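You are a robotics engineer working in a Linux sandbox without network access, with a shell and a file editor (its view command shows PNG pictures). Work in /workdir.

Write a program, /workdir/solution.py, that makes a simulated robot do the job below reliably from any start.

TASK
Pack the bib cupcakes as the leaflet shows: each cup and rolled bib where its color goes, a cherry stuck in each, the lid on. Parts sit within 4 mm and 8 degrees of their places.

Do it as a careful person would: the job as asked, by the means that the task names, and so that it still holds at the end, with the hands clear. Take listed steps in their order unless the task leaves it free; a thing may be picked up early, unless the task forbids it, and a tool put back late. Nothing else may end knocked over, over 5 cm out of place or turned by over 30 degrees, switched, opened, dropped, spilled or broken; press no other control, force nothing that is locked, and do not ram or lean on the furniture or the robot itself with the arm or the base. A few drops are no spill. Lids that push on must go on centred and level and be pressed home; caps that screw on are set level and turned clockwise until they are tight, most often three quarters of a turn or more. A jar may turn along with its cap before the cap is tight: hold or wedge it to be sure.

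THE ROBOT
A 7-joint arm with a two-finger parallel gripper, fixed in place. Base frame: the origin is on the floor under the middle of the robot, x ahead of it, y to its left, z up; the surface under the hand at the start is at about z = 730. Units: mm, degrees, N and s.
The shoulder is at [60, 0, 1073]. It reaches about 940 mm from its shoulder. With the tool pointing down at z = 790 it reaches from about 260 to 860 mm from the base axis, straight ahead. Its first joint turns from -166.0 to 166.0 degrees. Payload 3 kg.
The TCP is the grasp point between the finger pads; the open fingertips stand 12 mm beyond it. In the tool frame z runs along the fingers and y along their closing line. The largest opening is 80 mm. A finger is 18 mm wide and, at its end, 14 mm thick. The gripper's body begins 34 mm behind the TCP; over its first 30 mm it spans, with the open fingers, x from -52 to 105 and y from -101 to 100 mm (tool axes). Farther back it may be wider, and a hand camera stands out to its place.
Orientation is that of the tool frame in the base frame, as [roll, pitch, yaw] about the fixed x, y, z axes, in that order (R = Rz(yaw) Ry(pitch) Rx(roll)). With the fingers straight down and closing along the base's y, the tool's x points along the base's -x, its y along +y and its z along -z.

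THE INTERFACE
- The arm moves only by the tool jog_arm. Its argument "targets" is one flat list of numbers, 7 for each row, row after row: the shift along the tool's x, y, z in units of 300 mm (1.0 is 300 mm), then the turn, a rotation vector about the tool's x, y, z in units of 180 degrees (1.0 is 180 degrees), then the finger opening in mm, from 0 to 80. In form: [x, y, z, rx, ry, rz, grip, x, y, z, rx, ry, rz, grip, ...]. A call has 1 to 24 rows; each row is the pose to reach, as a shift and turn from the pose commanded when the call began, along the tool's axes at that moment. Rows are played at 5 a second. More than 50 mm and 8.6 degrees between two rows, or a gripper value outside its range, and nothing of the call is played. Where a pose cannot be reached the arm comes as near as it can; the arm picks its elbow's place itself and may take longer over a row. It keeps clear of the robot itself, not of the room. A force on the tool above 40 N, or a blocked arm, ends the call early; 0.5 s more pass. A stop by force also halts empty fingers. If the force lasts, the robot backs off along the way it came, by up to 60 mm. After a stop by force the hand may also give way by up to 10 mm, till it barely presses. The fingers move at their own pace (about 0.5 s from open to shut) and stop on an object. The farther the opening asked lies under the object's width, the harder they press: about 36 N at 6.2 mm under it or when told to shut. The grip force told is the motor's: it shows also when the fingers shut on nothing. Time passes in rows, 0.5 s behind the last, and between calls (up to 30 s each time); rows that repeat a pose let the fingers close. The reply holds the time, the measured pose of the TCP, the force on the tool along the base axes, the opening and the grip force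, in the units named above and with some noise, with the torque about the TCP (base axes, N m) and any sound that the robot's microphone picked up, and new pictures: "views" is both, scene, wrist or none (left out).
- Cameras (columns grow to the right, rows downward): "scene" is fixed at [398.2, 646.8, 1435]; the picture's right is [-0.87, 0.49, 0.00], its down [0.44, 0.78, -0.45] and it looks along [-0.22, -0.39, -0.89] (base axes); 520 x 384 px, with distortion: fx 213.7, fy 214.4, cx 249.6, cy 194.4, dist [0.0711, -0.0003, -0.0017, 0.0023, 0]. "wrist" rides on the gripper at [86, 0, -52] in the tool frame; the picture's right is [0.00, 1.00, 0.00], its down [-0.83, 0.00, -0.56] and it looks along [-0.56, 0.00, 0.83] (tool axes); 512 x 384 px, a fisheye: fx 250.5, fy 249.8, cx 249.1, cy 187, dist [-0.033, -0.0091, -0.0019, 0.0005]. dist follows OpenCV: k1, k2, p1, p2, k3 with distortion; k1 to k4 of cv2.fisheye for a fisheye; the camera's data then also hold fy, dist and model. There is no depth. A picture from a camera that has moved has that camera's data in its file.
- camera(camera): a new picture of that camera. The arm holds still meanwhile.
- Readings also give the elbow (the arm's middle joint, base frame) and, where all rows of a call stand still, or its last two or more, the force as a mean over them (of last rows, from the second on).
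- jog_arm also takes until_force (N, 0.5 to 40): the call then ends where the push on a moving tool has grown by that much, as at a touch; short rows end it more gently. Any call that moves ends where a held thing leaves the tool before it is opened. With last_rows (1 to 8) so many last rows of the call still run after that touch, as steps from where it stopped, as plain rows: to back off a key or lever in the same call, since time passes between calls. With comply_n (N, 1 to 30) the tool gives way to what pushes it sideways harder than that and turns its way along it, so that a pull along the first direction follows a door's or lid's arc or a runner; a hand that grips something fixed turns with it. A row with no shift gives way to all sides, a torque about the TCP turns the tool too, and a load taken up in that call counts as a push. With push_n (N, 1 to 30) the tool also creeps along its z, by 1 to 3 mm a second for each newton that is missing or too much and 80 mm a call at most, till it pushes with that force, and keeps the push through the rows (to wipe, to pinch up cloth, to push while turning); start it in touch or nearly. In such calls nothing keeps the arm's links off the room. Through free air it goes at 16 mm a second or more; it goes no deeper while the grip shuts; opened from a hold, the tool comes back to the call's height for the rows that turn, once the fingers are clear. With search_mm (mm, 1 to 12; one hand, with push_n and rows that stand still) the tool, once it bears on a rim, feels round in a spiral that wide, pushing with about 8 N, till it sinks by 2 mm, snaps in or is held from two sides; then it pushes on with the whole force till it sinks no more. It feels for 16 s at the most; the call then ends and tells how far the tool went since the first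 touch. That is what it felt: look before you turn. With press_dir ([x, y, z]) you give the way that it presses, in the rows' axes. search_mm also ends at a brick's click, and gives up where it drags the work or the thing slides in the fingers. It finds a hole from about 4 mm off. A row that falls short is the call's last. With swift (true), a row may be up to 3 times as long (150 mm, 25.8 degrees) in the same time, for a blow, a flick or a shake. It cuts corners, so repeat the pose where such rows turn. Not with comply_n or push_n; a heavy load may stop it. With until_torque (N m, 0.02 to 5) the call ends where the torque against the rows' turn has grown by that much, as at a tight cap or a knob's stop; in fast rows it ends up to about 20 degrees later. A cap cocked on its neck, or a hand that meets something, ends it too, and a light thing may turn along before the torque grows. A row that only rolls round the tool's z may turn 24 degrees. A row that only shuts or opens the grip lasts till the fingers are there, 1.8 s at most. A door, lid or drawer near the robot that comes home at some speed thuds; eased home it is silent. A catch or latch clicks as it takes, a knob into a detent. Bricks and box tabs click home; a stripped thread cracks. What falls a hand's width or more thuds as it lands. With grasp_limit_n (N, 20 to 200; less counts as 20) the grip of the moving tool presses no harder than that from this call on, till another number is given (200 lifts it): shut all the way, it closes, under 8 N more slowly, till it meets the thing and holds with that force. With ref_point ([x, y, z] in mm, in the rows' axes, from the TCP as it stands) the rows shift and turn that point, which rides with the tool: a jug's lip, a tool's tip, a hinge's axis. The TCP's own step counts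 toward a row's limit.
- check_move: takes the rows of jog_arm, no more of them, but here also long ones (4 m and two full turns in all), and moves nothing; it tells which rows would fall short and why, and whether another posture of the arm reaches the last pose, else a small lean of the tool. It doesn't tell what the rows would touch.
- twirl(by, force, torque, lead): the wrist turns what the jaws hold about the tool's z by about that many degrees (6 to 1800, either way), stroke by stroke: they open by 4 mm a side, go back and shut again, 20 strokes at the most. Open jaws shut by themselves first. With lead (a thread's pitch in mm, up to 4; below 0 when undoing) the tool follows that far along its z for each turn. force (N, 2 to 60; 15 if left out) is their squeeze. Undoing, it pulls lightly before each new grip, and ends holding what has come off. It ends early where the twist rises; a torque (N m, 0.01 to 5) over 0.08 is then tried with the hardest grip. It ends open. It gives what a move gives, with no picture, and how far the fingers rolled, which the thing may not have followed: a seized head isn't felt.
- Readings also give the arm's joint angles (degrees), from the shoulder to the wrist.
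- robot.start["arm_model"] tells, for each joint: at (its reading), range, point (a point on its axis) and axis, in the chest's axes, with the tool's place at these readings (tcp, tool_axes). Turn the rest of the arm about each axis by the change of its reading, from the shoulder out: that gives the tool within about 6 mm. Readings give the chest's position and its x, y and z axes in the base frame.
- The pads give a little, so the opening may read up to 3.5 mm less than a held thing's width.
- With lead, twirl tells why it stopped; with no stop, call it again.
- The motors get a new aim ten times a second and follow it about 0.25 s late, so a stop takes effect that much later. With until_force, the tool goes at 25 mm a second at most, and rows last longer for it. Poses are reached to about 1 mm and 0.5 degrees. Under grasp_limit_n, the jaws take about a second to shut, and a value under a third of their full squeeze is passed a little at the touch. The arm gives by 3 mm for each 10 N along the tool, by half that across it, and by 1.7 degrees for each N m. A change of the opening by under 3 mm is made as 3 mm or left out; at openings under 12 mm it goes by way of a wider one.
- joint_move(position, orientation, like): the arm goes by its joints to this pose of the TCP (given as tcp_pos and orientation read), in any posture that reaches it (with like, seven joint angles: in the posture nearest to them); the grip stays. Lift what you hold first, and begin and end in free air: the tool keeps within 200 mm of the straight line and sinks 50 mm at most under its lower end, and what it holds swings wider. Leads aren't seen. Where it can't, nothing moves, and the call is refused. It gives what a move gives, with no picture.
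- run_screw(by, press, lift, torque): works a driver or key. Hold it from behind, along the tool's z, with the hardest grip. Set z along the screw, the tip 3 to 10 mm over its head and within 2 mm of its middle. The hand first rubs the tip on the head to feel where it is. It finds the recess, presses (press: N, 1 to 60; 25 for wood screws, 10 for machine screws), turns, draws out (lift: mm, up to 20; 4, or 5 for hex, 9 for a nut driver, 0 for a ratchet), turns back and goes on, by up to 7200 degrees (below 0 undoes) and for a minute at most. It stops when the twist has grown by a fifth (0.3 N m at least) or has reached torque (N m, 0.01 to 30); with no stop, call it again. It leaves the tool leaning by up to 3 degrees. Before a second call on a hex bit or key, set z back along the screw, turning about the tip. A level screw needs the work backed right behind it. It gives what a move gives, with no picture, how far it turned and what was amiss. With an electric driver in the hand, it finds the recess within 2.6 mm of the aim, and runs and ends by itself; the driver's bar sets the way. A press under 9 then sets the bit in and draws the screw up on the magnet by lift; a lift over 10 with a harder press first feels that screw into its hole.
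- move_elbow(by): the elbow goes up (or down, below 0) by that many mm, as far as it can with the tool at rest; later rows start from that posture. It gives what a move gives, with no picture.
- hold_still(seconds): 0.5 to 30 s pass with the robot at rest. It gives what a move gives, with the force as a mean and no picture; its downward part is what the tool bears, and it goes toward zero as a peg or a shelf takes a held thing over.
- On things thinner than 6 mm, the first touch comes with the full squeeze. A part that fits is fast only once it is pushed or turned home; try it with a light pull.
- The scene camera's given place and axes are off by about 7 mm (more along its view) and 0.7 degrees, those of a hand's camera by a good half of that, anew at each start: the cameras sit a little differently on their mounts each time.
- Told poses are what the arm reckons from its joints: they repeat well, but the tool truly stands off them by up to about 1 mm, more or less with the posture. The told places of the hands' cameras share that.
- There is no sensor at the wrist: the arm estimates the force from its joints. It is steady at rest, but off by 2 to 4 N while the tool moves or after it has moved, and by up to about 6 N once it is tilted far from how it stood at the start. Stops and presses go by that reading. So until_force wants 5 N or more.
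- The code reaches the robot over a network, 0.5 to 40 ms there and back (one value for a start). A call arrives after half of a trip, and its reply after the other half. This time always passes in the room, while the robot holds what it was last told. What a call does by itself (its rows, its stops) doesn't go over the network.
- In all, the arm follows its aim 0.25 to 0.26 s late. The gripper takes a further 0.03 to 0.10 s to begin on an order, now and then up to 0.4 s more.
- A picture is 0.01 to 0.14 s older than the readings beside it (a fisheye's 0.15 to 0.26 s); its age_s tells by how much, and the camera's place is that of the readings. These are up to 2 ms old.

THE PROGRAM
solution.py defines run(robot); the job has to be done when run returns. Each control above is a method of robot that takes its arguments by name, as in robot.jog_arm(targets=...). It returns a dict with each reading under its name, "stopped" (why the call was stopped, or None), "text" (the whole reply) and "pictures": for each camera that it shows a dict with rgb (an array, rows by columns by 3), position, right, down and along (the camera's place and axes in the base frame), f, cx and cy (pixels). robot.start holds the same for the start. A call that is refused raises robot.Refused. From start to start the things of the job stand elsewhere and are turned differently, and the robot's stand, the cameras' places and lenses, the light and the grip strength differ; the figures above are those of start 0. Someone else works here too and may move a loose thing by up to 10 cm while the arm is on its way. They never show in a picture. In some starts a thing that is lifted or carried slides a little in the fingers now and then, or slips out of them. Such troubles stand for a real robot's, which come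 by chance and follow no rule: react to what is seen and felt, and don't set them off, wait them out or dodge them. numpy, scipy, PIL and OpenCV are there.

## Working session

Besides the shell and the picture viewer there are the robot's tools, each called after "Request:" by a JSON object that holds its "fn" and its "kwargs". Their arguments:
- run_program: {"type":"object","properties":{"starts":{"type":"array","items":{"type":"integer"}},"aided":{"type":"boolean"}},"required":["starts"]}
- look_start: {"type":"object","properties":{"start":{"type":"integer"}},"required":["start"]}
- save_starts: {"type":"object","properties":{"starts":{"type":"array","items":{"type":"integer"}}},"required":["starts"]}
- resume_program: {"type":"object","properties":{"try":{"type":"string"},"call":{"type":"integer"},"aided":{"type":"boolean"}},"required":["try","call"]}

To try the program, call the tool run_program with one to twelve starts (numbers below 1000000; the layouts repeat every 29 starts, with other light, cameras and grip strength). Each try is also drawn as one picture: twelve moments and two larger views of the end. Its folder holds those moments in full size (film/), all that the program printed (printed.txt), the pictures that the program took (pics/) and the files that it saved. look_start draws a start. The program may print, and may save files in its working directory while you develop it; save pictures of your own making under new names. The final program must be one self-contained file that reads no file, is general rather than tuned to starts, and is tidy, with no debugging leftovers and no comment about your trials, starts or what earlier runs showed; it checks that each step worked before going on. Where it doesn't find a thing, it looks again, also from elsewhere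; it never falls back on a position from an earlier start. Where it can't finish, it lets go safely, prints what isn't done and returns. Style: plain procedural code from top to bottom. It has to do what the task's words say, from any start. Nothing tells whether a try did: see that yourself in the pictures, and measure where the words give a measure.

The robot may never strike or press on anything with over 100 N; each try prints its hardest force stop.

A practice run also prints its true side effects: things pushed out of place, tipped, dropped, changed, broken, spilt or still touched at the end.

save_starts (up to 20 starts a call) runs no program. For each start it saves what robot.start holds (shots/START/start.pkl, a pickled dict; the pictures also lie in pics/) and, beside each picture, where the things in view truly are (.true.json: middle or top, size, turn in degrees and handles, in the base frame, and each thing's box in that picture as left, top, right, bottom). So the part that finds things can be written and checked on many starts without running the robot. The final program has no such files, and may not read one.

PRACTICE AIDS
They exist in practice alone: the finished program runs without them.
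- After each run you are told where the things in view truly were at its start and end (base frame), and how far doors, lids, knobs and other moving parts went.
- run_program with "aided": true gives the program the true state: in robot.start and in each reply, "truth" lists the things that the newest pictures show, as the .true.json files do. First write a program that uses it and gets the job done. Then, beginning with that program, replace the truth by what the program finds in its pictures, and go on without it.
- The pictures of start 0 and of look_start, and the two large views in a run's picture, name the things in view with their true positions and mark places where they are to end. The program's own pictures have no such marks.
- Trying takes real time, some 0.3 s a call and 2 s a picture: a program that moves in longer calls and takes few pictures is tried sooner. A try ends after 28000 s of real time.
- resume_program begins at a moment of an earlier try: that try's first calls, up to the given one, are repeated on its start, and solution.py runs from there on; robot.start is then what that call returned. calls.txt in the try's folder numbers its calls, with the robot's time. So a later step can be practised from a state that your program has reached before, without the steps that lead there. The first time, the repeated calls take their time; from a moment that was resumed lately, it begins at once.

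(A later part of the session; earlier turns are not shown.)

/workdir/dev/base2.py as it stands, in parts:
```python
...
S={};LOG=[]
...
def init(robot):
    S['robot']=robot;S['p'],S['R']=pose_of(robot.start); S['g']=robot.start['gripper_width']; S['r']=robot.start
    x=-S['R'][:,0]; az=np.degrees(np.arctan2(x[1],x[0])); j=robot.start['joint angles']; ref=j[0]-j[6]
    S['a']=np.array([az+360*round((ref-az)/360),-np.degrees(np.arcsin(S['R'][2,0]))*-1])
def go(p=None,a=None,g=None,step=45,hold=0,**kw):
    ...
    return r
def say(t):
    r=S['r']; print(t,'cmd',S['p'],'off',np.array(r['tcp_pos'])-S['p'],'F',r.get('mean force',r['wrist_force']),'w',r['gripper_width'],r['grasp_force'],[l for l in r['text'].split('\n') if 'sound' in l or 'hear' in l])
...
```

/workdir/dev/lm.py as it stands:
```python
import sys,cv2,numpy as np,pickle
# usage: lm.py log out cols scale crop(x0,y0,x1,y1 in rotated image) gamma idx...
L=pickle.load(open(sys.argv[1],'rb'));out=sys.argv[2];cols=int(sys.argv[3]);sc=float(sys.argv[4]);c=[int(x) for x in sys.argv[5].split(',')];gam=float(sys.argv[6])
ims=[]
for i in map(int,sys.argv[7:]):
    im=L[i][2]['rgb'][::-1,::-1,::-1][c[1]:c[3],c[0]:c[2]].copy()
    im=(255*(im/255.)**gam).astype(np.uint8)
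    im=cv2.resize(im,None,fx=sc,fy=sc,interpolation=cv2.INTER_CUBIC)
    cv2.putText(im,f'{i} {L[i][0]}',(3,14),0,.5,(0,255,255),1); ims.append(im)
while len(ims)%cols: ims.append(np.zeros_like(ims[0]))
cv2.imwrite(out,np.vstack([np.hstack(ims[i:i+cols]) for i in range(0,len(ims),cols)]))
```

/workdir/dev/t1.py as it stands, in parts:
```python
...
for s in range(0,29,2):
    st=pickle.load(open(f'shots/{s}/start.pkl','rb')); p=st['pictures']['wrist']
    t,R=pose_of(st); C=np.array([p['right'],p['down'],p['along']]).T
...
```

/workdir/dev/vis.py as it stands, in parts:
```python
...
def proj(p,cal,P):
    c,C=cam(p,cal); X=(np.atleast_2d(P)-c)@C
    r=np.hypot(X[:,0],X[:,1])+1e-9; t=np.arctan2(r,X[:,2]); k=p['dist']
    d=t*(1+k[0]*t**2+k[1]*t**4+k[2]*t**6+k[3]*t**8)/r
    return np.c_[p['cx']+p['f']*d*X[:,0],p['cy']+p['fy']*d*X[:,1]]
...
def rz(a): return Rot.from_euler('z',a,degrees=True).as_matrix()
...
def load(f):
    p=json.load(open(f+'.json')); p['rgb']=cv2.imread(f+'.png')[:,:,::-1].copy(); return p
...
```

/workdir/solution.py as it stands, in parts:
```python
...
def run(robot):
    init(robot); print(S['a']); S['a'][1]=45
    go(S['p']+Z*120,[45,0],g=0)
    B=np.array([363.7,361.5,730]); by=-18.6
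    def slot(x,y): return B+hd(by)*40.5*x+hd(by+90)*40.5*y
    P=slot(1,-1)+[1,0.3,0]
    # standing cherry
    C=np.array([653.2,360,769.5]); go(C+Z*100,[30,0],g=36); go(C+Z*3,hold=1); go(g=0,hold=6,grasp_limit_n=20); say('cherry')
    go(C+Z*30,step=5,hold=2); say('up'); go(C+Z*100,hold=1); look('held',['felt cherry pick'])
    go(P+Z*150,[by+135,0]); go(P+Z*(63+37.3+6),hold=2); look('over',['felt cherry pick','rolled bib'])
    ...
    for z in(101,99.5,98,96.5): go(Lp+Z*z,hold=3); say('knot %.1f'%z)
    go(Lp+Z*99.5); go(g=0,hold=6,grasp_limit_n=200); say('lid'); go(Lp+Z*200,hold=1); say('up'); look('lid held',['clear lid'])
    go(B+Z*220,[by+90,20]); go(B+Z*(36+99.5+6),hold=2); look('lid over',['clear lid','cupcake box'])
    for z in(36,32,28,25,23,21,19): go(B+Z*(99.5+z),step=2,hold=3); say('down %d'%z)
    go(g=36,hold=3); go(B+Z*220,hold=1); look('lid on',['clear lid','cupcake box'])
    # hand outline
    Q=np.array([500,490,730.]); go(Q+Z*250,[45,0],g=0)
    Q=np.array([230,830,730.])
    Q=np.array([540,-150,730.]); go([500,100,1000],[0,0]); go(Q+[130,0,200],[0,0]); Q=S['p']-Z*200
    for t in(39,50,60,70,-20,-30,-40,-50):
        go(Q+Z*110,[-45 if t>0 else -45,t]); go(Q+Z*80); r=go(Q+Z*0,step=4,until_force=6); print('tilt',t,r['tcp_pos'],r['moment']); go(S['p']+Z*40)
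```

```bash
cd /workdir
sed -i "s/ print(S\['a'\]); S\['a'\]\[1\]=45//" solution.py; sed -i "s/^def say(t):/def say(t):\n    if np.linalg.norm(np.array(S['r']['tcp_pos'])-S['p'])>12: raise Exception(S['r']['text'])/" solution.py dev/base2.py; sed -i "s/print('tilt',t,r\['tcp_pos'\],r\['moment'\])/print('tilt',t,r['tcp_pos'],r['moment'],r['joint angles'])/; s/\[-45 if t>0 else -45,t\]/[170 if t>0 else 0,t if t<60 else 55]/; s/for t in(39,50,60,70,-20,-30,-40,-50)/for t in(-20,-30,-40,-50,30,39,47,60)/; s/Q=np.array(\[540,-150,730.\]); go(\[500,100,1000\],\[0,0\]); go(Q+\[130,0,200\],\[0,0\]); Q=S\['p'\]-Z\*200/go([500,100,1000],[0,0]); Q=np.array([740,-80,730.]); go(Q+Z*200)/; s/\[170 if t>0 else 0,t if t<60 else 55\]/[-20 if t>0 else -90,t]/" solution.py; tail -8 solution.py
```

```text
    for z in(36,32,28,25,23,21,19): go(B+Z*(99.5+z),step=2,hold=3); say('down %d'%z)
    go(g=36,hold=3); go(B+Z*220,hold=1); look('lid on',['clear lid','cupcake box'])
    # hand outline
    Q=np.array([500,490,730.]); go(Q+Z*250,[45,0],g=0)
    Q=np.array([230,830,730.])
    go([500,100,1000],[0,0]); Q=np.array([740,-80,730.]); go(Q+Z*200)
    for t in(-20,-30,-40,-50,30,39,47,60):
        go(Q+Z*110,[-20 if t>0 else -90,t]); go(Q+Z*80); r=go(Q+Z*0,step=4,until_force=6); print('tilt',t,r['tcp_pos'],r['moment'],r['joint angles']); go(S['p']+Z*40)
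```

Request:
{"fn": "resume_program", "kwargs": {"try": "runs/006_start14", "call": 101, "aided": true}}

```text
start 14: the program crashed; ended at 292 s after 104 calls; force stops 1, the hardest at 103 N; side effects: none; picture: runs/008_start14/film.png
truly, at the start (base frame, mm): cupcake box middle [364.0, 362.0, 748.0], turned -19.0 degrees; card insert middle [121.0, 555.0, 759.0], turned -50.0 degrees; clear lid middle [268.0, 679.0, 783.0], turned -50.0 degrees; baking cup middle [465.0, 165.0, 754.0], turned -44.0 degrees; rolled bib middle [628.0, 231.0, 763.0], turned -137.0 degrees; felt cherry pick middle [653.0, 360.0, 757.0], turned -45.0 degrees; baking cup middle [584.0, 49.0, 754.0], turned -44.0 degrees; rolled bib middle [531.0, 232.0, 763.0], turned 26.0 degrees; felt cherry pick middle [725.0, 247.0, 741.0], turned -77.0 degrees; baking cup middle [590.0, 174.0, 754.0], turned -44.0 degrees; rolled bib middle [525.0, 107.0, 763.0], turned 96.0 degrees; felt cherry pick middle [721.0, 164.0, 741.0], turned 101.0 degrees; baking cup middle [579.0, 300.0, 754.0], turned -58.0 degrees; rolled bib middle [645.0, 102.0, 763.0], turned 175.0 degrees; felt cherry pick middle [667.0, 295.0, 741.0], turned -171.0 degrees; bib cupcake leaflet middle [603.0, 646.0, 863.0], turned -46.0 degrees
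truly, at the end (base frame, mm): cupcake box middle [364.0, 362.0, 748.0], turned -19.0 degrees; card insert middle [365.0, 362.0, 758.0], turned -19.0 degrees; clear lid middle [364.0, 363.0, 800.0], turned -19.0 degrees; baking cup middle [390.0, 311.0, 753.0], turned 72.0 degrees; rolled bib middle [641.0, 233.0, 763.0], turned -141.0 degrees; felt cherry pick middle [575.0, 91.0, 748.0], turned -149.0 degrees; baking cup middle [584.0, 49.0, 754.0], turned -45.0 degrees; rolled bib middle [532.0, 232.0, 763.0], turned 26.0 degrees; felt cherry pick middle [391.0, 310.0, 791.0], turned 25.0 degrees; baking cup middle [313.0, 336.0, 753.0], turned -18.0 degrees; rolled bib middle [606.0, 152.0, 763.0], turned 95.0 degrees; felt cherry pick middle [721.0, 164.0, 741.0], turned 101.0 degrees; baking cup middle [579.0, 300.0, 754.0], turned -58.0 degrees; rolled bib middle [391.0, 311.0, 765.0], turned -69.0 degrees; felt cherry pick middle [667.0, 295.0, 741.0], turned -171.0 degrees; bib tray middle [620.0, 203.0, 739.0], turned -44.0 degrees
 []
    13 lid on cupcake box [364.0, 362.0, 748.0] -19.0 0
    13 lid on clear lid [364.0, 363.0, 800.0] -19.0 0
STOPPED stopped in row 18: the force on the tool changed by as much as was asked; the commanded pose now lies on the row's line, as far along as the tool got [739.5, -79.4, 745.0] [-2.3, 0.4, 2.1]
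tilt -20 [739.5, -79.4, 745.0] [-0.09, 0.06, 0.0] [-154.2, -69.6, 129.2, 82.5, 75.8, 71.3, 42.7]
STOPPED stopped in row 18: the force on the tool changed by as much as was asked; the commanded pose now lies on the row's line, as far along as the tool got [740.4, -80.6, 745.1] [-2.4, 1.4, 3.5]
tilt -30 [740.4, -80.6, 745.1] [-0.23, -0.02, 0.09] [-157.6, -72.4, 127.3, 79.0, 83.4, 81.1, 39.8]
STOPPED stopped in row 18: the force on the tool changed by as much as was asked; the commanded pose now lies on the row's line, as far along as the tool got [740.0, -79.8, 745.4] [-1.4, 0.1, 2.1]
tilt -40 [740.0, -79.8, 745.4] [-0.11, 0.13, 0.15] [-161.8, -75.9, 126.1, 74.5, 90.8, 91.6, 38.0]
STOPPED stopped in row 2: the arm was blocked; the commanded pose is now the measured one [739.0, -77.2, 831.9] [0.4, -0.5, 3.9]
STOPPED stopped in row 1: the arm was blocked (hand on something outside); the commanded pose is now the measured one [732.6, -68.8, 830.8] [-0.3, 0.5, 3.5]
STOPPED stopped in row 17: the arm was blocked; the commanded pose is now the measured one [736.5, -75.6, 773.4] [0.2, -0.3, 2.2]
tilt -50 [736.5, -75.6, 773.4] [-0.12, 0.19, 0.15] [-164.2, -75.7, 124.9, 73.9, 96.0, 101.4, 38.2]
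STOPPED stopped in row 2: the arm was blocked; the commanded pose is now the measured one [736.4, -75.4, 814.1] [0.1, 0.5, 2.2]
Traceback (most recent call last):
  File "solution.py", line 71, in run
    go(Q+Z*110,[-20 if t>0 else -90,t]); go(Q+Z*80); r=go(Q+Z*0,step=4,until_force=6); print('tilt',t,r['tcp_pos'],r['moment'],r['joint angles']); go(S['p']+Z*40)
                                         ~~^^^^^^^^
  File "solution.py", line 21, in go
    r=S['robot'].jog_arm(targets=[float(x) for x in rows],**kw)
Refused: row 1 steps farther than a row can; nothing moved
```

```bash
cd /workdir; head -62 runs/008_start14/printed.txt | cut -c1-170; L=runs/008_start14/log.pkl; python3 -c "
import pickle
for l in pickle.load(open('$L','rb')): print(l[0],l[1]['joint angles'])"; python3 dev/lm.py $L dev/a.png 4 1.5 130,20,390,260 0.7 0 1 2 3 6 8 9 10;  python3 dev/lm.py $L dev/b.png 3 1 0,0,512,384 0.7 11 12 13
```

```text
cherry cmd [653.2 360.  772.5] off [0.7 0.  0.9] F [-1.89, 1.0, 0.66] w 16.0 18.4 []
up cmd [653.2 360.  799.5] off [ 0.  -0.2  0.6] F [-0.06, 1.08, 0.91] w 16.0 18.5 []
    0 held felt cherry pick [652.0, 360.0, 853.0] -44.0 4
    1 over felt cherry pick [390.0, 309.0, 820.0] 42.0 4
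    1 over rolled bib [391.0, 311.0, 765.0] -69.0 0
down 0 cmd [390.2 310.5 830.3] off [-0.1  0.3  0.4] F [-1.35, 0.05, 1.76] w 16.0 19.0 []
down -4 cmd [390.2 310.5 826.3] off [-0.1  0.   0.5] F [-1.66, 0.26, 1.48] w 16.0 18.2 []
down -8 cmd [390.2 310.5 822.3] off [-0.1  0.   0.2] F [-1.29, 0.37, 1.2] w 16.0 18.3 []
down -12 cmd [390.2 310.5 818.3] off [0.  0.  0.4] F [-1.61, 0.98, 1.58] w 16.0 18.0 []
down -16 cmd [390.2 310.5 814.3] off [-0.1 -0.1  0.1] F [-1.19, 1.41, 1.61] w 16.0 18.3 []
down -20 cmd [390.2 310.5 810.3] off [ 0.1 -0.1  0.1] F [-1.11, 1.4, 1.39] w 16.0 18.2 []
down -23 cmd [390.2 310.5 807.3] off [ 0.2 -0.3  0.9] F [-0.83, 0.87, 1.44] w 16.0 18.1 []
down -25 cmd [390.2 310.5 805.3] off [0.5 0.2 1.6] F [-1.51, 0.84, 4.23] w 16.0 18.4 []
down -27 cmd [390.2 310.5 803.3] off [1.1 0.6 2.8] F [-1.75, 1.13, 7.55] w 16.0 18.3 []
down -29 cmd [390.2 310.5 801.3] off [1.5 1.1 4.4] F [-1.85, 1.02, 10.44] w 16.0 18.9 []
    2 in felt cherry pick [391.0, 310.0, 790.0] 43.0 6
    2 in rolled bib [390.0, 309.0, 764.0] -69.0 1
    3 out felt cherry pick [390.0, 310.0, 791.0] 43.0 5
    3 out rolled bib [390.0, 309.0, 765.0] -69.0 0
pulled cmd [390.2 310.5 880. ] off [ 0.  -0.3  0.5] F [-2.2, 0.4, 0.6] w 16.0 18.2 []
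    4 pulled felt cherry pick [390.0, 310.0, 866.0] 43.0 5
    4 pulled rolled bib [390.0, 309.0, 765.0] -69.0 0
STOPPED stopped in row 3: the force on the tool passed its limit at 103 N (the readings are from after the stop); the commanded pose is now the measured one [714.0, 243.3
at cmd [712.3 244.2 751.4] off [-0.7  1.2  3.7] F [-0.68, 0.79, 8.16] w 30.0 0.1 []
cherry cmd [712.3 244.2 751.4] off [-0.5  0.7  3.4] F [-0.72, 0.68, 9.19] w 16.0 19.1 []
    7 held felt cherry pick [726.0, 247.0, 830.0] -78.0 81
ball in tool [4.8 0.  6. ]
    8 over felt cherry pick [391.0, 309.0, 818.0] 26.0 3
    8 over rolled bib [390.0, 309.0, 765.0] -69.0 0
down 0 cmd [386.8 317.2 828.9] off [-0.8  0.2 -0.2] F [-1.77, 1.86, 0.71] w 16.0 19.4 []
down -4 cmd [386.8 317.2 824.9] off [-0.5  0.4 -0.1] F [-1.38, 2.2, 1.25] w 16.0 18.9 []
down -8 cmd [386.8 317.2 820.9] off [-0.4 -0.   0.2] F [-1.17, 2.58, 1.54] w 16.0 19.3 []
down -12 cmd [386.8 317.2 816.9] off [-0.7 -0.1  0.1] F [-1.14, 3.17, 1.07] w 16.0 18.5 []
down -16 cmd [386.8 317.2 812.9] off [-0.2  0.2 -0. ] F [-1.26, 2.64, 2.14] w 16.0 18.8 []
down -20 cmd [386.8 317.2 808.9] off [-0.3  0.3 -0.5] F [-0.71, 2.93, 1.97] w 16.0 18.6 []
down -23 cmd [386.8 317.2 805.9] off [-0.   0.7  1.2] F [-1.19, 1.89, 5.1] w 16.0 18.8 []
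down -25 cmd [386.8 317.2 803.9] off [-0.1  1.1  2.7] F [-1.0, 1.89, 9.4] w 16.0 18.1 []
down -27 cmd [386.8 317.2 801.9] off [0.1 0.9 3.7] F [-1.33, 2.26, 11.46] w 16.4 18.7 []
down -29 cmd [386.8 317.2 799.9] off [-0.1  2.   4.8] F [-0.27, 2.02, 14.79] w 16.4 19.2 []
    9 in felt cherry pick [391.0, 310.0, 789.0] 25.0 2
    9 in rolled bib [390.0, 310.0, 764.0] -69.0 0
    10 out felt cherry pick [391.0, 310.0, 791.0] 25.0 4
    10 out rolled bib [390.0, 310.0, 765.0] -69.0 0
knot 101.0 cmd [267.6 679.2 836. ] off [-0.7  0.4  0.3] F [-0.57, 0.05, 1.06] w 36.3 0.1 []
knot 99.5 cmd [267.6 679.2 834.5] off [-0.7  0.2  1. ] F [-0.61, -0.28, 3.84] w 36.3 0.1 []
knot 98.0 cmd [267.6 679.2 833. ] off [-0.8  0.2  2.5] F [-0.72, -0.91, 5.52] w 36.3 0.1 []
knot 96.5 cmd [267.6 679.2 831.5] off [-0.8  0.2  3.9] F [-0.9, -2.21, 9.06] w 36.3 0.3 []
lid cmd [267.6 679.2 834.5] off [-0.8  0.1  0.6] F [-0.78, 0.13, 3.36] w 17.6 25.2 []
up cmd [267.6 679.2 935. ] off [-1.2 -0.6  0.2] F [-1.1, 1.2, -0.4] w 17.6 25.3 []
    11 lid held clear lid [267.0, 679.0, 883.0] -50.0 0
    12 lid over cupcake box [364.0, 361.0, 748.0] -19.0 0
    12 lid over clear lid [364.0, 363.0, 819.0] -19.0 0
down 36 cmd [363.7 361.5 865.5] off [-0.2  0.2  0.3] F [-1.38, 1.81, -1.1] w 17.6 25.1 []
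down 32 cmd [363.7 361.5 861.5] off [-0.3  0.1  0.2] F [-0.69, 1.43, -0.8] w 17.6 24.8 []
down 28 cmd [363.7 361.5 857.5] off [-0.1  0.1  0.2] F [-0.53, 1.07, 0.21] w 17.6 25.9 []
down 25 cmd [363.7 361.5 854.5] off [ 0.  -0.1  0.5] F [-0.2, 1.06, 0.43] w 17.6 25.2 []
down 23 cmd [363.7 361.5 852.5] off [ 0.  -0.2 -0.1] F [-0.45, 0.85, -0.05] w 17.6 25.3 []
down 21 cmd [363.7 361.5 850.5] off [-0.5  0.   1.6] F [-0.55, 0.35, 4.4] w 17.6 24.9 []
down 19 cmd [363.7 361.5 848.5] off [-0.4  0.1  3.4] F [-2.29, -0.61, 10.21] w 17.6 25.2 []
    13 lid on cupcake box [364.0, 362.0, 748.0] -19.0 0
    13 lid on clear lid [364.0, 363.0, 800.0] -19.0 0
STOPPED stopped in row 18: the force on the tool changed by as much as was asked; the commanded pose now lies on the row's line, as far along as the tool got [739.5, -79.
held [25.5, 39.0, 6.8, 92.5, -5.6, 48.7, 4.5]
over [15.8, 12.6, 25.2, 146.0, -14.2, 23.3, -62.7]
in [18.8, 18.2, 20.9, 144.7, -20.5, 19.2, -58.0]
out [12.6, 5.0, 30.0, 146.5, -4.9, 29.3, -69.5]
pulled [11.5, 5.0, 31.0, 146.5, -5.1, 29.4, -69.4]
dropped [5.7, 4.7, 10.0, 141.6, -1.8, 33.6, 17.1]
hover [37.4, 47.3, -23.3, 111.3, -28.3, -17.0, 44.0]
held [36.1, 41.2, -21.3, 114.3, -28.5, -14.1, 41.8]
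over [3.1, 33.3, 53.5, 128.7, -62.0, 75.3, -17.3]
in [5.6, 38.3, 50.6, 127.1, -66.1, 75.6, -14.1]
out [-1.8, 25.8, 58.4, 130.5, -56.6, 75.5, -22.7]
lid held [45.1, 35.0, 33.6, 100.0, -46.7, 41.0, 64.7]
lid over [1.5, 10.4, 47.9, 153.7, 12.5, 1.0, -36.2]
lid on [-9.7, -12.5, 63.3, 150.3, 48.2, 22.7, -59.4]
```

View /workdir/dev/a.png

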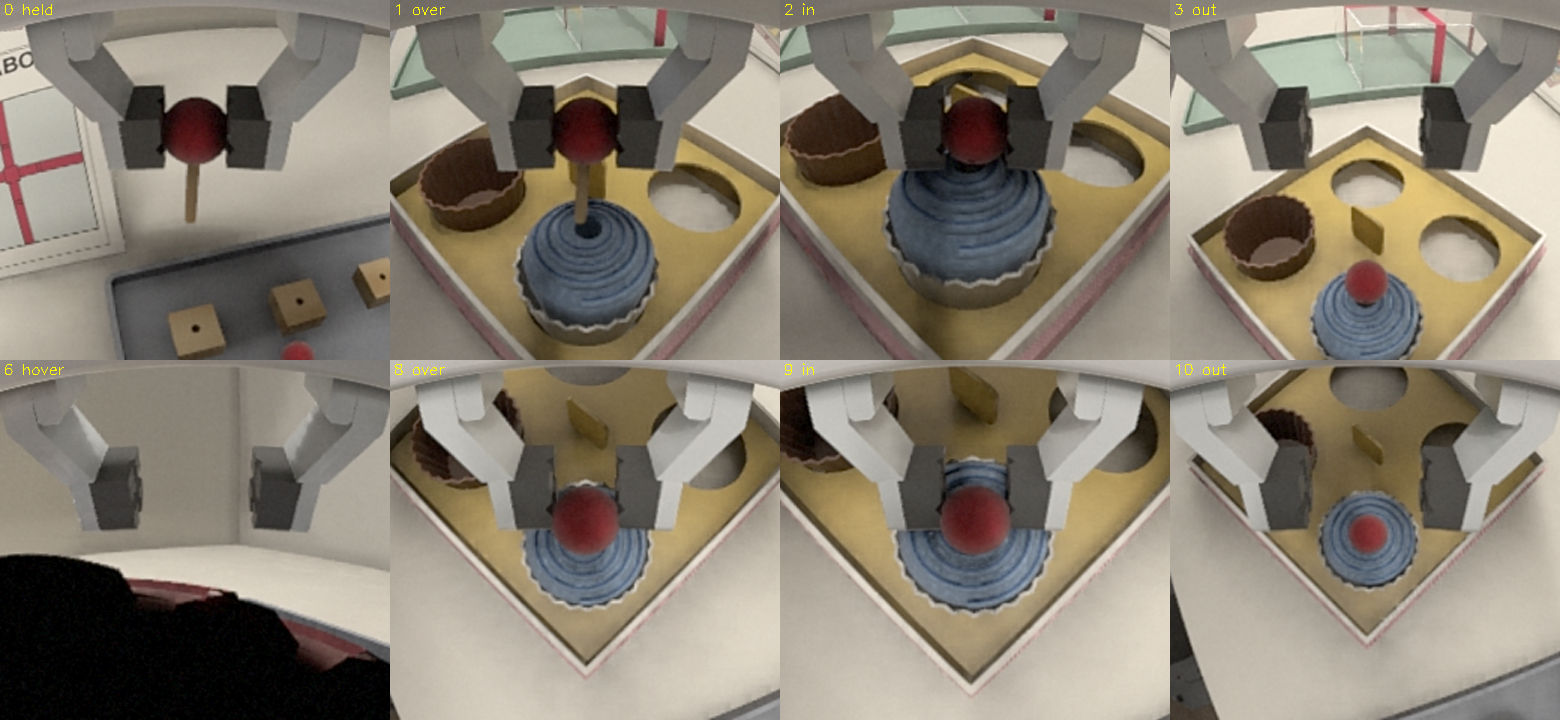

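View /workdir/dev/b.png

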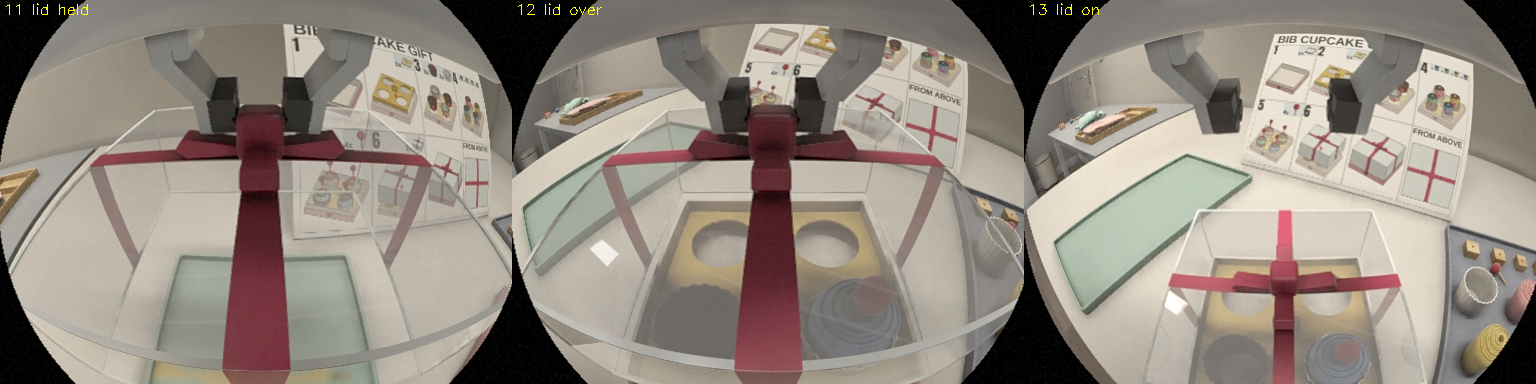

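```bash
cd /workdir
cat dev/base2.py > solution.py; cat >> solution.py <<'E'
def run(robot):
    init(robot); P=[]
    c=np.array(robot.start['pictures']['scene']['position']); al=robot.start['pictures']['scene']['along']
    print(c,al)
    p=np.array([330,400,1010.])
    for a,t in((50,0),(140,0),(230,0),(140,-35),(140,35),(-40,35),(-40,-35),(-40,70),(-40,0)):
        go(p,[S['a'][0],0]); go(p,[a,0]); go(p,[a,t],hold=1); print(S['r']['joint angles'])
        P.append((S['r']['tcp_pos'],S['r']['orientation'],robot.camera(camera='scene')['pictures']['scene']))
    pickle.dump(P,open('hand.pkl','wb'))
E
```

```text
(no output)
```

Request:
{"fn": "run_program", "kwargs": {"starts": [1], "aided": true}}

```text
start 1: the program ran to its end; ended at 45 s after 37 calls; force stops 0; side effects: none; picture: runs/009_start1/film.png
truly, at the start (base frame, mm): cupcake box middle [446.0, 438.0, 748.0], turned 128.0 degrees; card insert middle [110.0, 611.0, 757.0], turned 58.0 degrees; clear lid middle [334.0, 689.0, 783.0], turned -47.0 degrees; baking cup middle [496.0, 207.0, 754.0], turned -47.0 degrees; rolled bib middle [689.0, 276.0, 763.0], turned -47.0 degrees; felt cherry pick middle [690.0, 395.0, 757.0], turned -47.0 degrees; baking cup middle [610.0, 87.0, 754.0], turned -47.0 degrees; rolled bib middle [557.0, 282.0, 763.0], turned 9.0 degrees; felt cherry pick middle [772.0, 271.0, 741.0], turned -176.0 degrees; baking cup middle [619.0, 228.0, 754.0], turned 7.0 degrees; rolled bib middle [550.0, 132.0, 763.0], turned 57.0 degrees; felt cherry pick middle [813.0, 238.0, 744.0], turned -114.0 degrees; baking cup middle [632.0, 336.0, 754.0], turned -47.0 degrees; rolled bib middle [683.0, 168.0, 763.0], turned -102.0 degrees; felt cherry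 pick middle [755.0, 187.0, 744.0], turned -121.0 degrees; lid tray middle [265.0, 625.0, 736.0], turned -47.0 degrees
truly, at the end (base frame, mm): cupcake box middle [446.0, 438.0, 748.0], turned 128.0 degrees; card insert middle [110.0, 611.0, 757.0], turned 58.0 degrees; clear lid middle [334.0, 689.0, 783.0], turned -47.0 degrees; baking cup middle [496.0, 207.0, 754.0], turned -47.0 degrees; rolled bib middle [689.0, 276.0, 763.0], turned -47.0 degrees; baking cup middle [610.0, 87.0, 754.0], turned -47.0 degrees; rolled bib middle [557.0, 282.0, 763.0], turned 9.0 degrees; felt cherry pick middle [772.0, 271.0, 741.0], turned -176.0 degrees; baking cup middle [619.0, 228.0, 754.0], turned 7.0 degrees; rolled bib middle [550.0, 132.0, 763.0], turned 57.0 degrees; felt cherry pick middle [813.0, 238.0, 744.0], turned -114.0 degrees; baking cup middle [632.0, 336.0, 754.0], turned -47.0 degrees; rolled bib middle [683.0, 168.0, 763.0], turned -102.0 degrees; felt cherry pick middle [755.0, 187.0, 744.0], turned -121.0 degrees; lid tray middle [265.0, 625.0, 736.0], turned -47.0 degrees
[ 221.   500.2 1274.2] [ 0.1  0.  -1. ]
[59.4, -6.6, -3.5, 135.8, -0.5, 50.9, 6.3]
[62.2, -6.6, -6.2, 135.9, -0.7, 50.8, -83.2]
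[72.3, -7.0, -16.1, 135.9, -2.6, 51.0, -171.9]
[66.5, -0.7, 0.6, 130.1, -36.5, 67.0, -53.3]
[62.1, -4.3, -16.5, 135.2, 40.5, 59.0, -118.9]
[-23.4, -27.9, 86.1, 132.0, -7.7, 57.4, 105.0]
[-3.8, -5.8, 48.3, 134.3, 45.2, 62.6, 57.7]
[-29.3, -27.2, 96.5, 129.2, -24.5, 64.4, 118.4]
[-1.0, -10.0, 50.6, 135.6, 32.6, 55.5, 69.2]
```

```bash
cd /workdir; cat > dev/t7.py <<'E'
import sys; sys.path.insert(0,'dev')
from vis import *
P=pickle.load(open('runs/009_start1/hand.pkl','rb'))
def sproj(p,X):
    X=(X-p['position'])@np.array([p['right'],p['down'],p['along']]).T
    return cv2.projectPoints(X,np.zeros(3),np.zeros(3),np.array([[p['f'],0,p['cx']],[0,p['fy'],p['cy']],[0,0,1]]),np.array(p['dist']))[0][:,0]
o=[]
for i in(0,1,2,3,4,5):
    t,e,p=P[i]; R=Rot.from_euler('xyz',e,degrees=True).as_matrix()
    c=sproj(p,np.array([t+R@[20,0,-50]]))[0].astype(int)
    im=cv2.copyMakeBorder(p['rgb'][:,:,::-1],200,200,200,200,0)[c[1]+200-110:c[1]+200+110,c[0]+200-110:c[0]+200+110]
    o.append(cv2.resize(im,None,fx=2.3,fy=2.3,interpolation=cv2.INTER_CUBIC))
cv2.imwrite('dev/a.png',np.vstack([np.hstack(o[:3]),np.hstack(o[3:])]))
E
python3 dev/t7.py
```

```text
(no output)
```

View /workdir/dev/a.png

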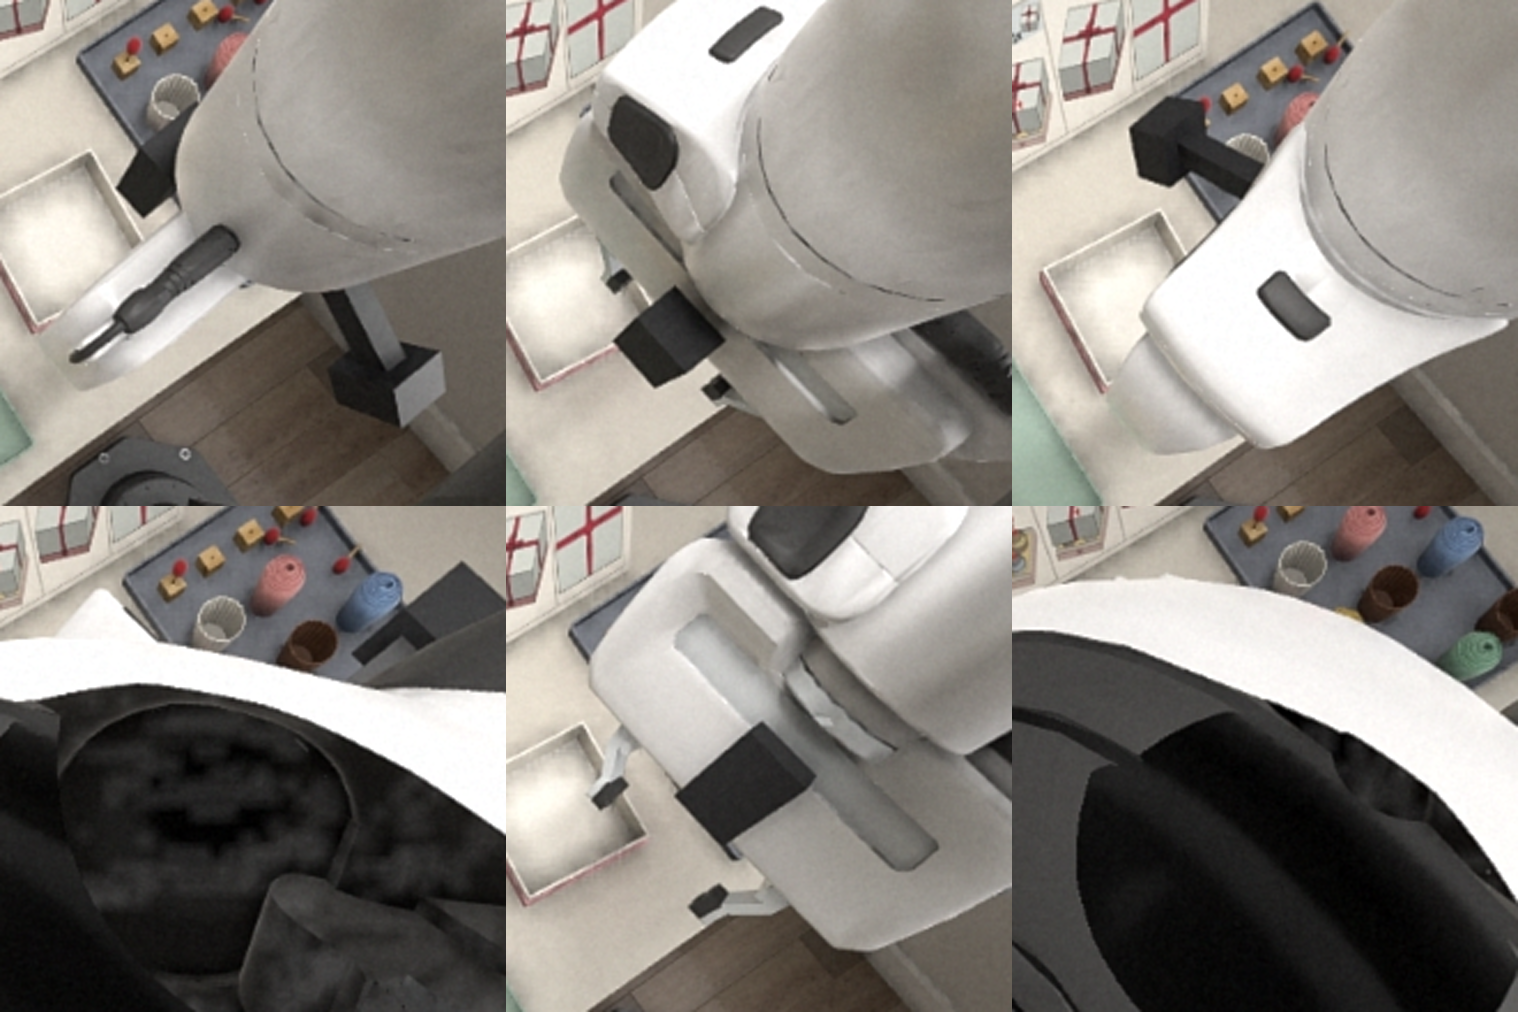

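```bash
cd /workdir
cat > dev/t8.py <<'E'
import sys; sys.path.insert(0,'dev')
from vis import *
np.set_printoptions(suppress=True,precision=2,linewidth=150)
def sproj(p,X):
    X=(np.atleast_2d(X)-p['position'])@np.array([p['right'],p['down'],p['along']]).T
    return cv2.projectPoints(X,np.zeros(3),np.zeros(3),np.array([[p['f'],0,p['cx']],[0,p['fy'],p['cy']],[0,0,1]]),np.array(p['dist']))[0][:,0]
W,H=1100,900; plot=np.full((H,W,3),255,np.uint8)
for k in np.arange(-2,2.1,.2):
    cv2.line(plot,(int(300+k*500),0),(int(300+k*500),H),(220,220,220)); cv2.putText(plot,'%.1f'%k,(int(300+k*500),12),0,.4,0)
    cv2.line(plot,(0,int(250-k*500)),(W,int(250-k*500)),(220,220,220)); cv2.putText(plot,'%.1f'%k,(0,int(250-k*500)),0,.4,0)
for s in range(29):
    st=pickle.load(open(f'shots/{s}/start.pkl','rb')); p=st['pictures']['wrist']
    T=json.load(open(f'shots/{s}/pics/000_wrist.true.json'))['things']+json.load(open(f'shots/{s}/pics/000_scene.true.json'))['things']
    f=gaussian_filter(p['rgb'].astype(float),(1,1,0)); l=np.log(f+6)
    lum=f.mean(2); m=(lum>np.percentile(lum,65))&(f.max(2)<250)
    c=np.dstack([l[...,0]-l[...,1],l[...,2]-l[...,1]]); wb=np.median(c[m],0); c-=wb
    print(s,wb,np.percentile(lum,[50,90]).round(),(f.max(2)>250).mean().round(2),end=' | ')
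    for t in T:
        P=np.array(t['centre'],float); R=rz(t['yaw'])
        pts={'card insert':[P+R@[a,b,-4] for a,b in((0,50),(0,-50),(50,0),(-50,0))],'rolled bib':[P+[0,0,8],P],'baking cup':[P+[0,0,5]],'felt cherry pick':[P+[0,0,12] if t['tilt']<10 else P-R@[0,12,-2]],
          'clear lid':[P+[0,0,40],P+R@[45,45,0]],'bib tray':[P+R@[a,b,0] for a,b in((100,0),(-60,100),(60,-130))],'cupcake box':[P+R@[a,b,-7] for a,b in((84,30),(-84,30),(30,84))]}.get(t['name'],[])
        for q in pts:
            u,v=proj(p,np.zeros(6),q)[0].round().astype(int)
            if 0<=v<330 and np.hypot(u-256,v-190)<240:
                col=tuple(int(x) for x in np.clip(f[v,u][::-1]/f[v,u].max()*220,0,255)); xy=(int(300+c[v,u,0]*500),int(250-c[v,u,1]*500))
                cv2.putText(plot,{'card insert':'I','rolled bib':'b','baking cup':'c','felt cherry pick':'o','clear lid':'L','bib tray':'T','cupcake box':'X'}[t['name']],xy,0,.45,col,1)
cv2.imwrite('dev/a.png',plot)
E
python3 dev/t8.py
```

```text
0 [ 0.02 -0.01] [119. 193.] 0.0 | 1 [-0.01 -0.05] [129. 214.] 0.0 | 2 [-0.   -0.03] [112. 179.] 0.0 | 3 [ 0.06 -0.08] [171. 249.] 0.2 | 4 [ 0.04 -0.1 ] [137. 211.] 0.0 | 5 [ 0.03 -0.05] [146. 225.] 0.01 | 6 [ 0.1  -0.15] [122. 206.] 0.0 | 7 [ 0.02 -0.  ] [132. 213.] 0.0 | 8 [ 0.02 -0.08] [111. 182.] 0.0 | 9 [ 0.06 -0.1 ] [130. 209.] 0.02 | 10 [ 0.04 -0.12] [155. 245.] 0.14 | 11 [ 0.04 -0.07] [ 93. 175.] 0.0 | 12 [ 0.03 -0.01] [ 89. 144.] 0.0 | 13 [ 0.05 -0.11] [107. 167.] 0.0 | 14 [ 0.05 -0.1 ] [121. 185.] 0.0 | 15 [ 0.02 -0.05] [156. 206.] 0.0 | 16 [ 0.07 -0.12] [143. 240.] 0.12 | 17 [ 0.04 -0.08] [129. 222.] 0.04 | 18 [ 0.04 -0.11] [125. 186.] 0.0 | 19 [ 0.01 -0.06] [142. 212.] 0.0 | 20 [ 0.09 -0.14] [124. 170.] 0.0 | 21 [ 0.03 -0.1 ] [118. 186.] 0.0 | 22 [ 0.03 -0.06] [112. 200.] 0.0 | 23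 [ 0.06 -0.12] [122. 220.] 0.03 | 24 [ 0.06 -0.12] [118. 166.] 0.0 | 25 [ 0.09 -0.15] [136. 212.] 0.02 | 26 [ 0.02 -0.08] [113. 218.] 0.01 | 27 [ 0.05 -0.12] [141. 220.] 0.03 | 28 [ 0.1  -0.11] [130. 203.] 0.06 | 
```

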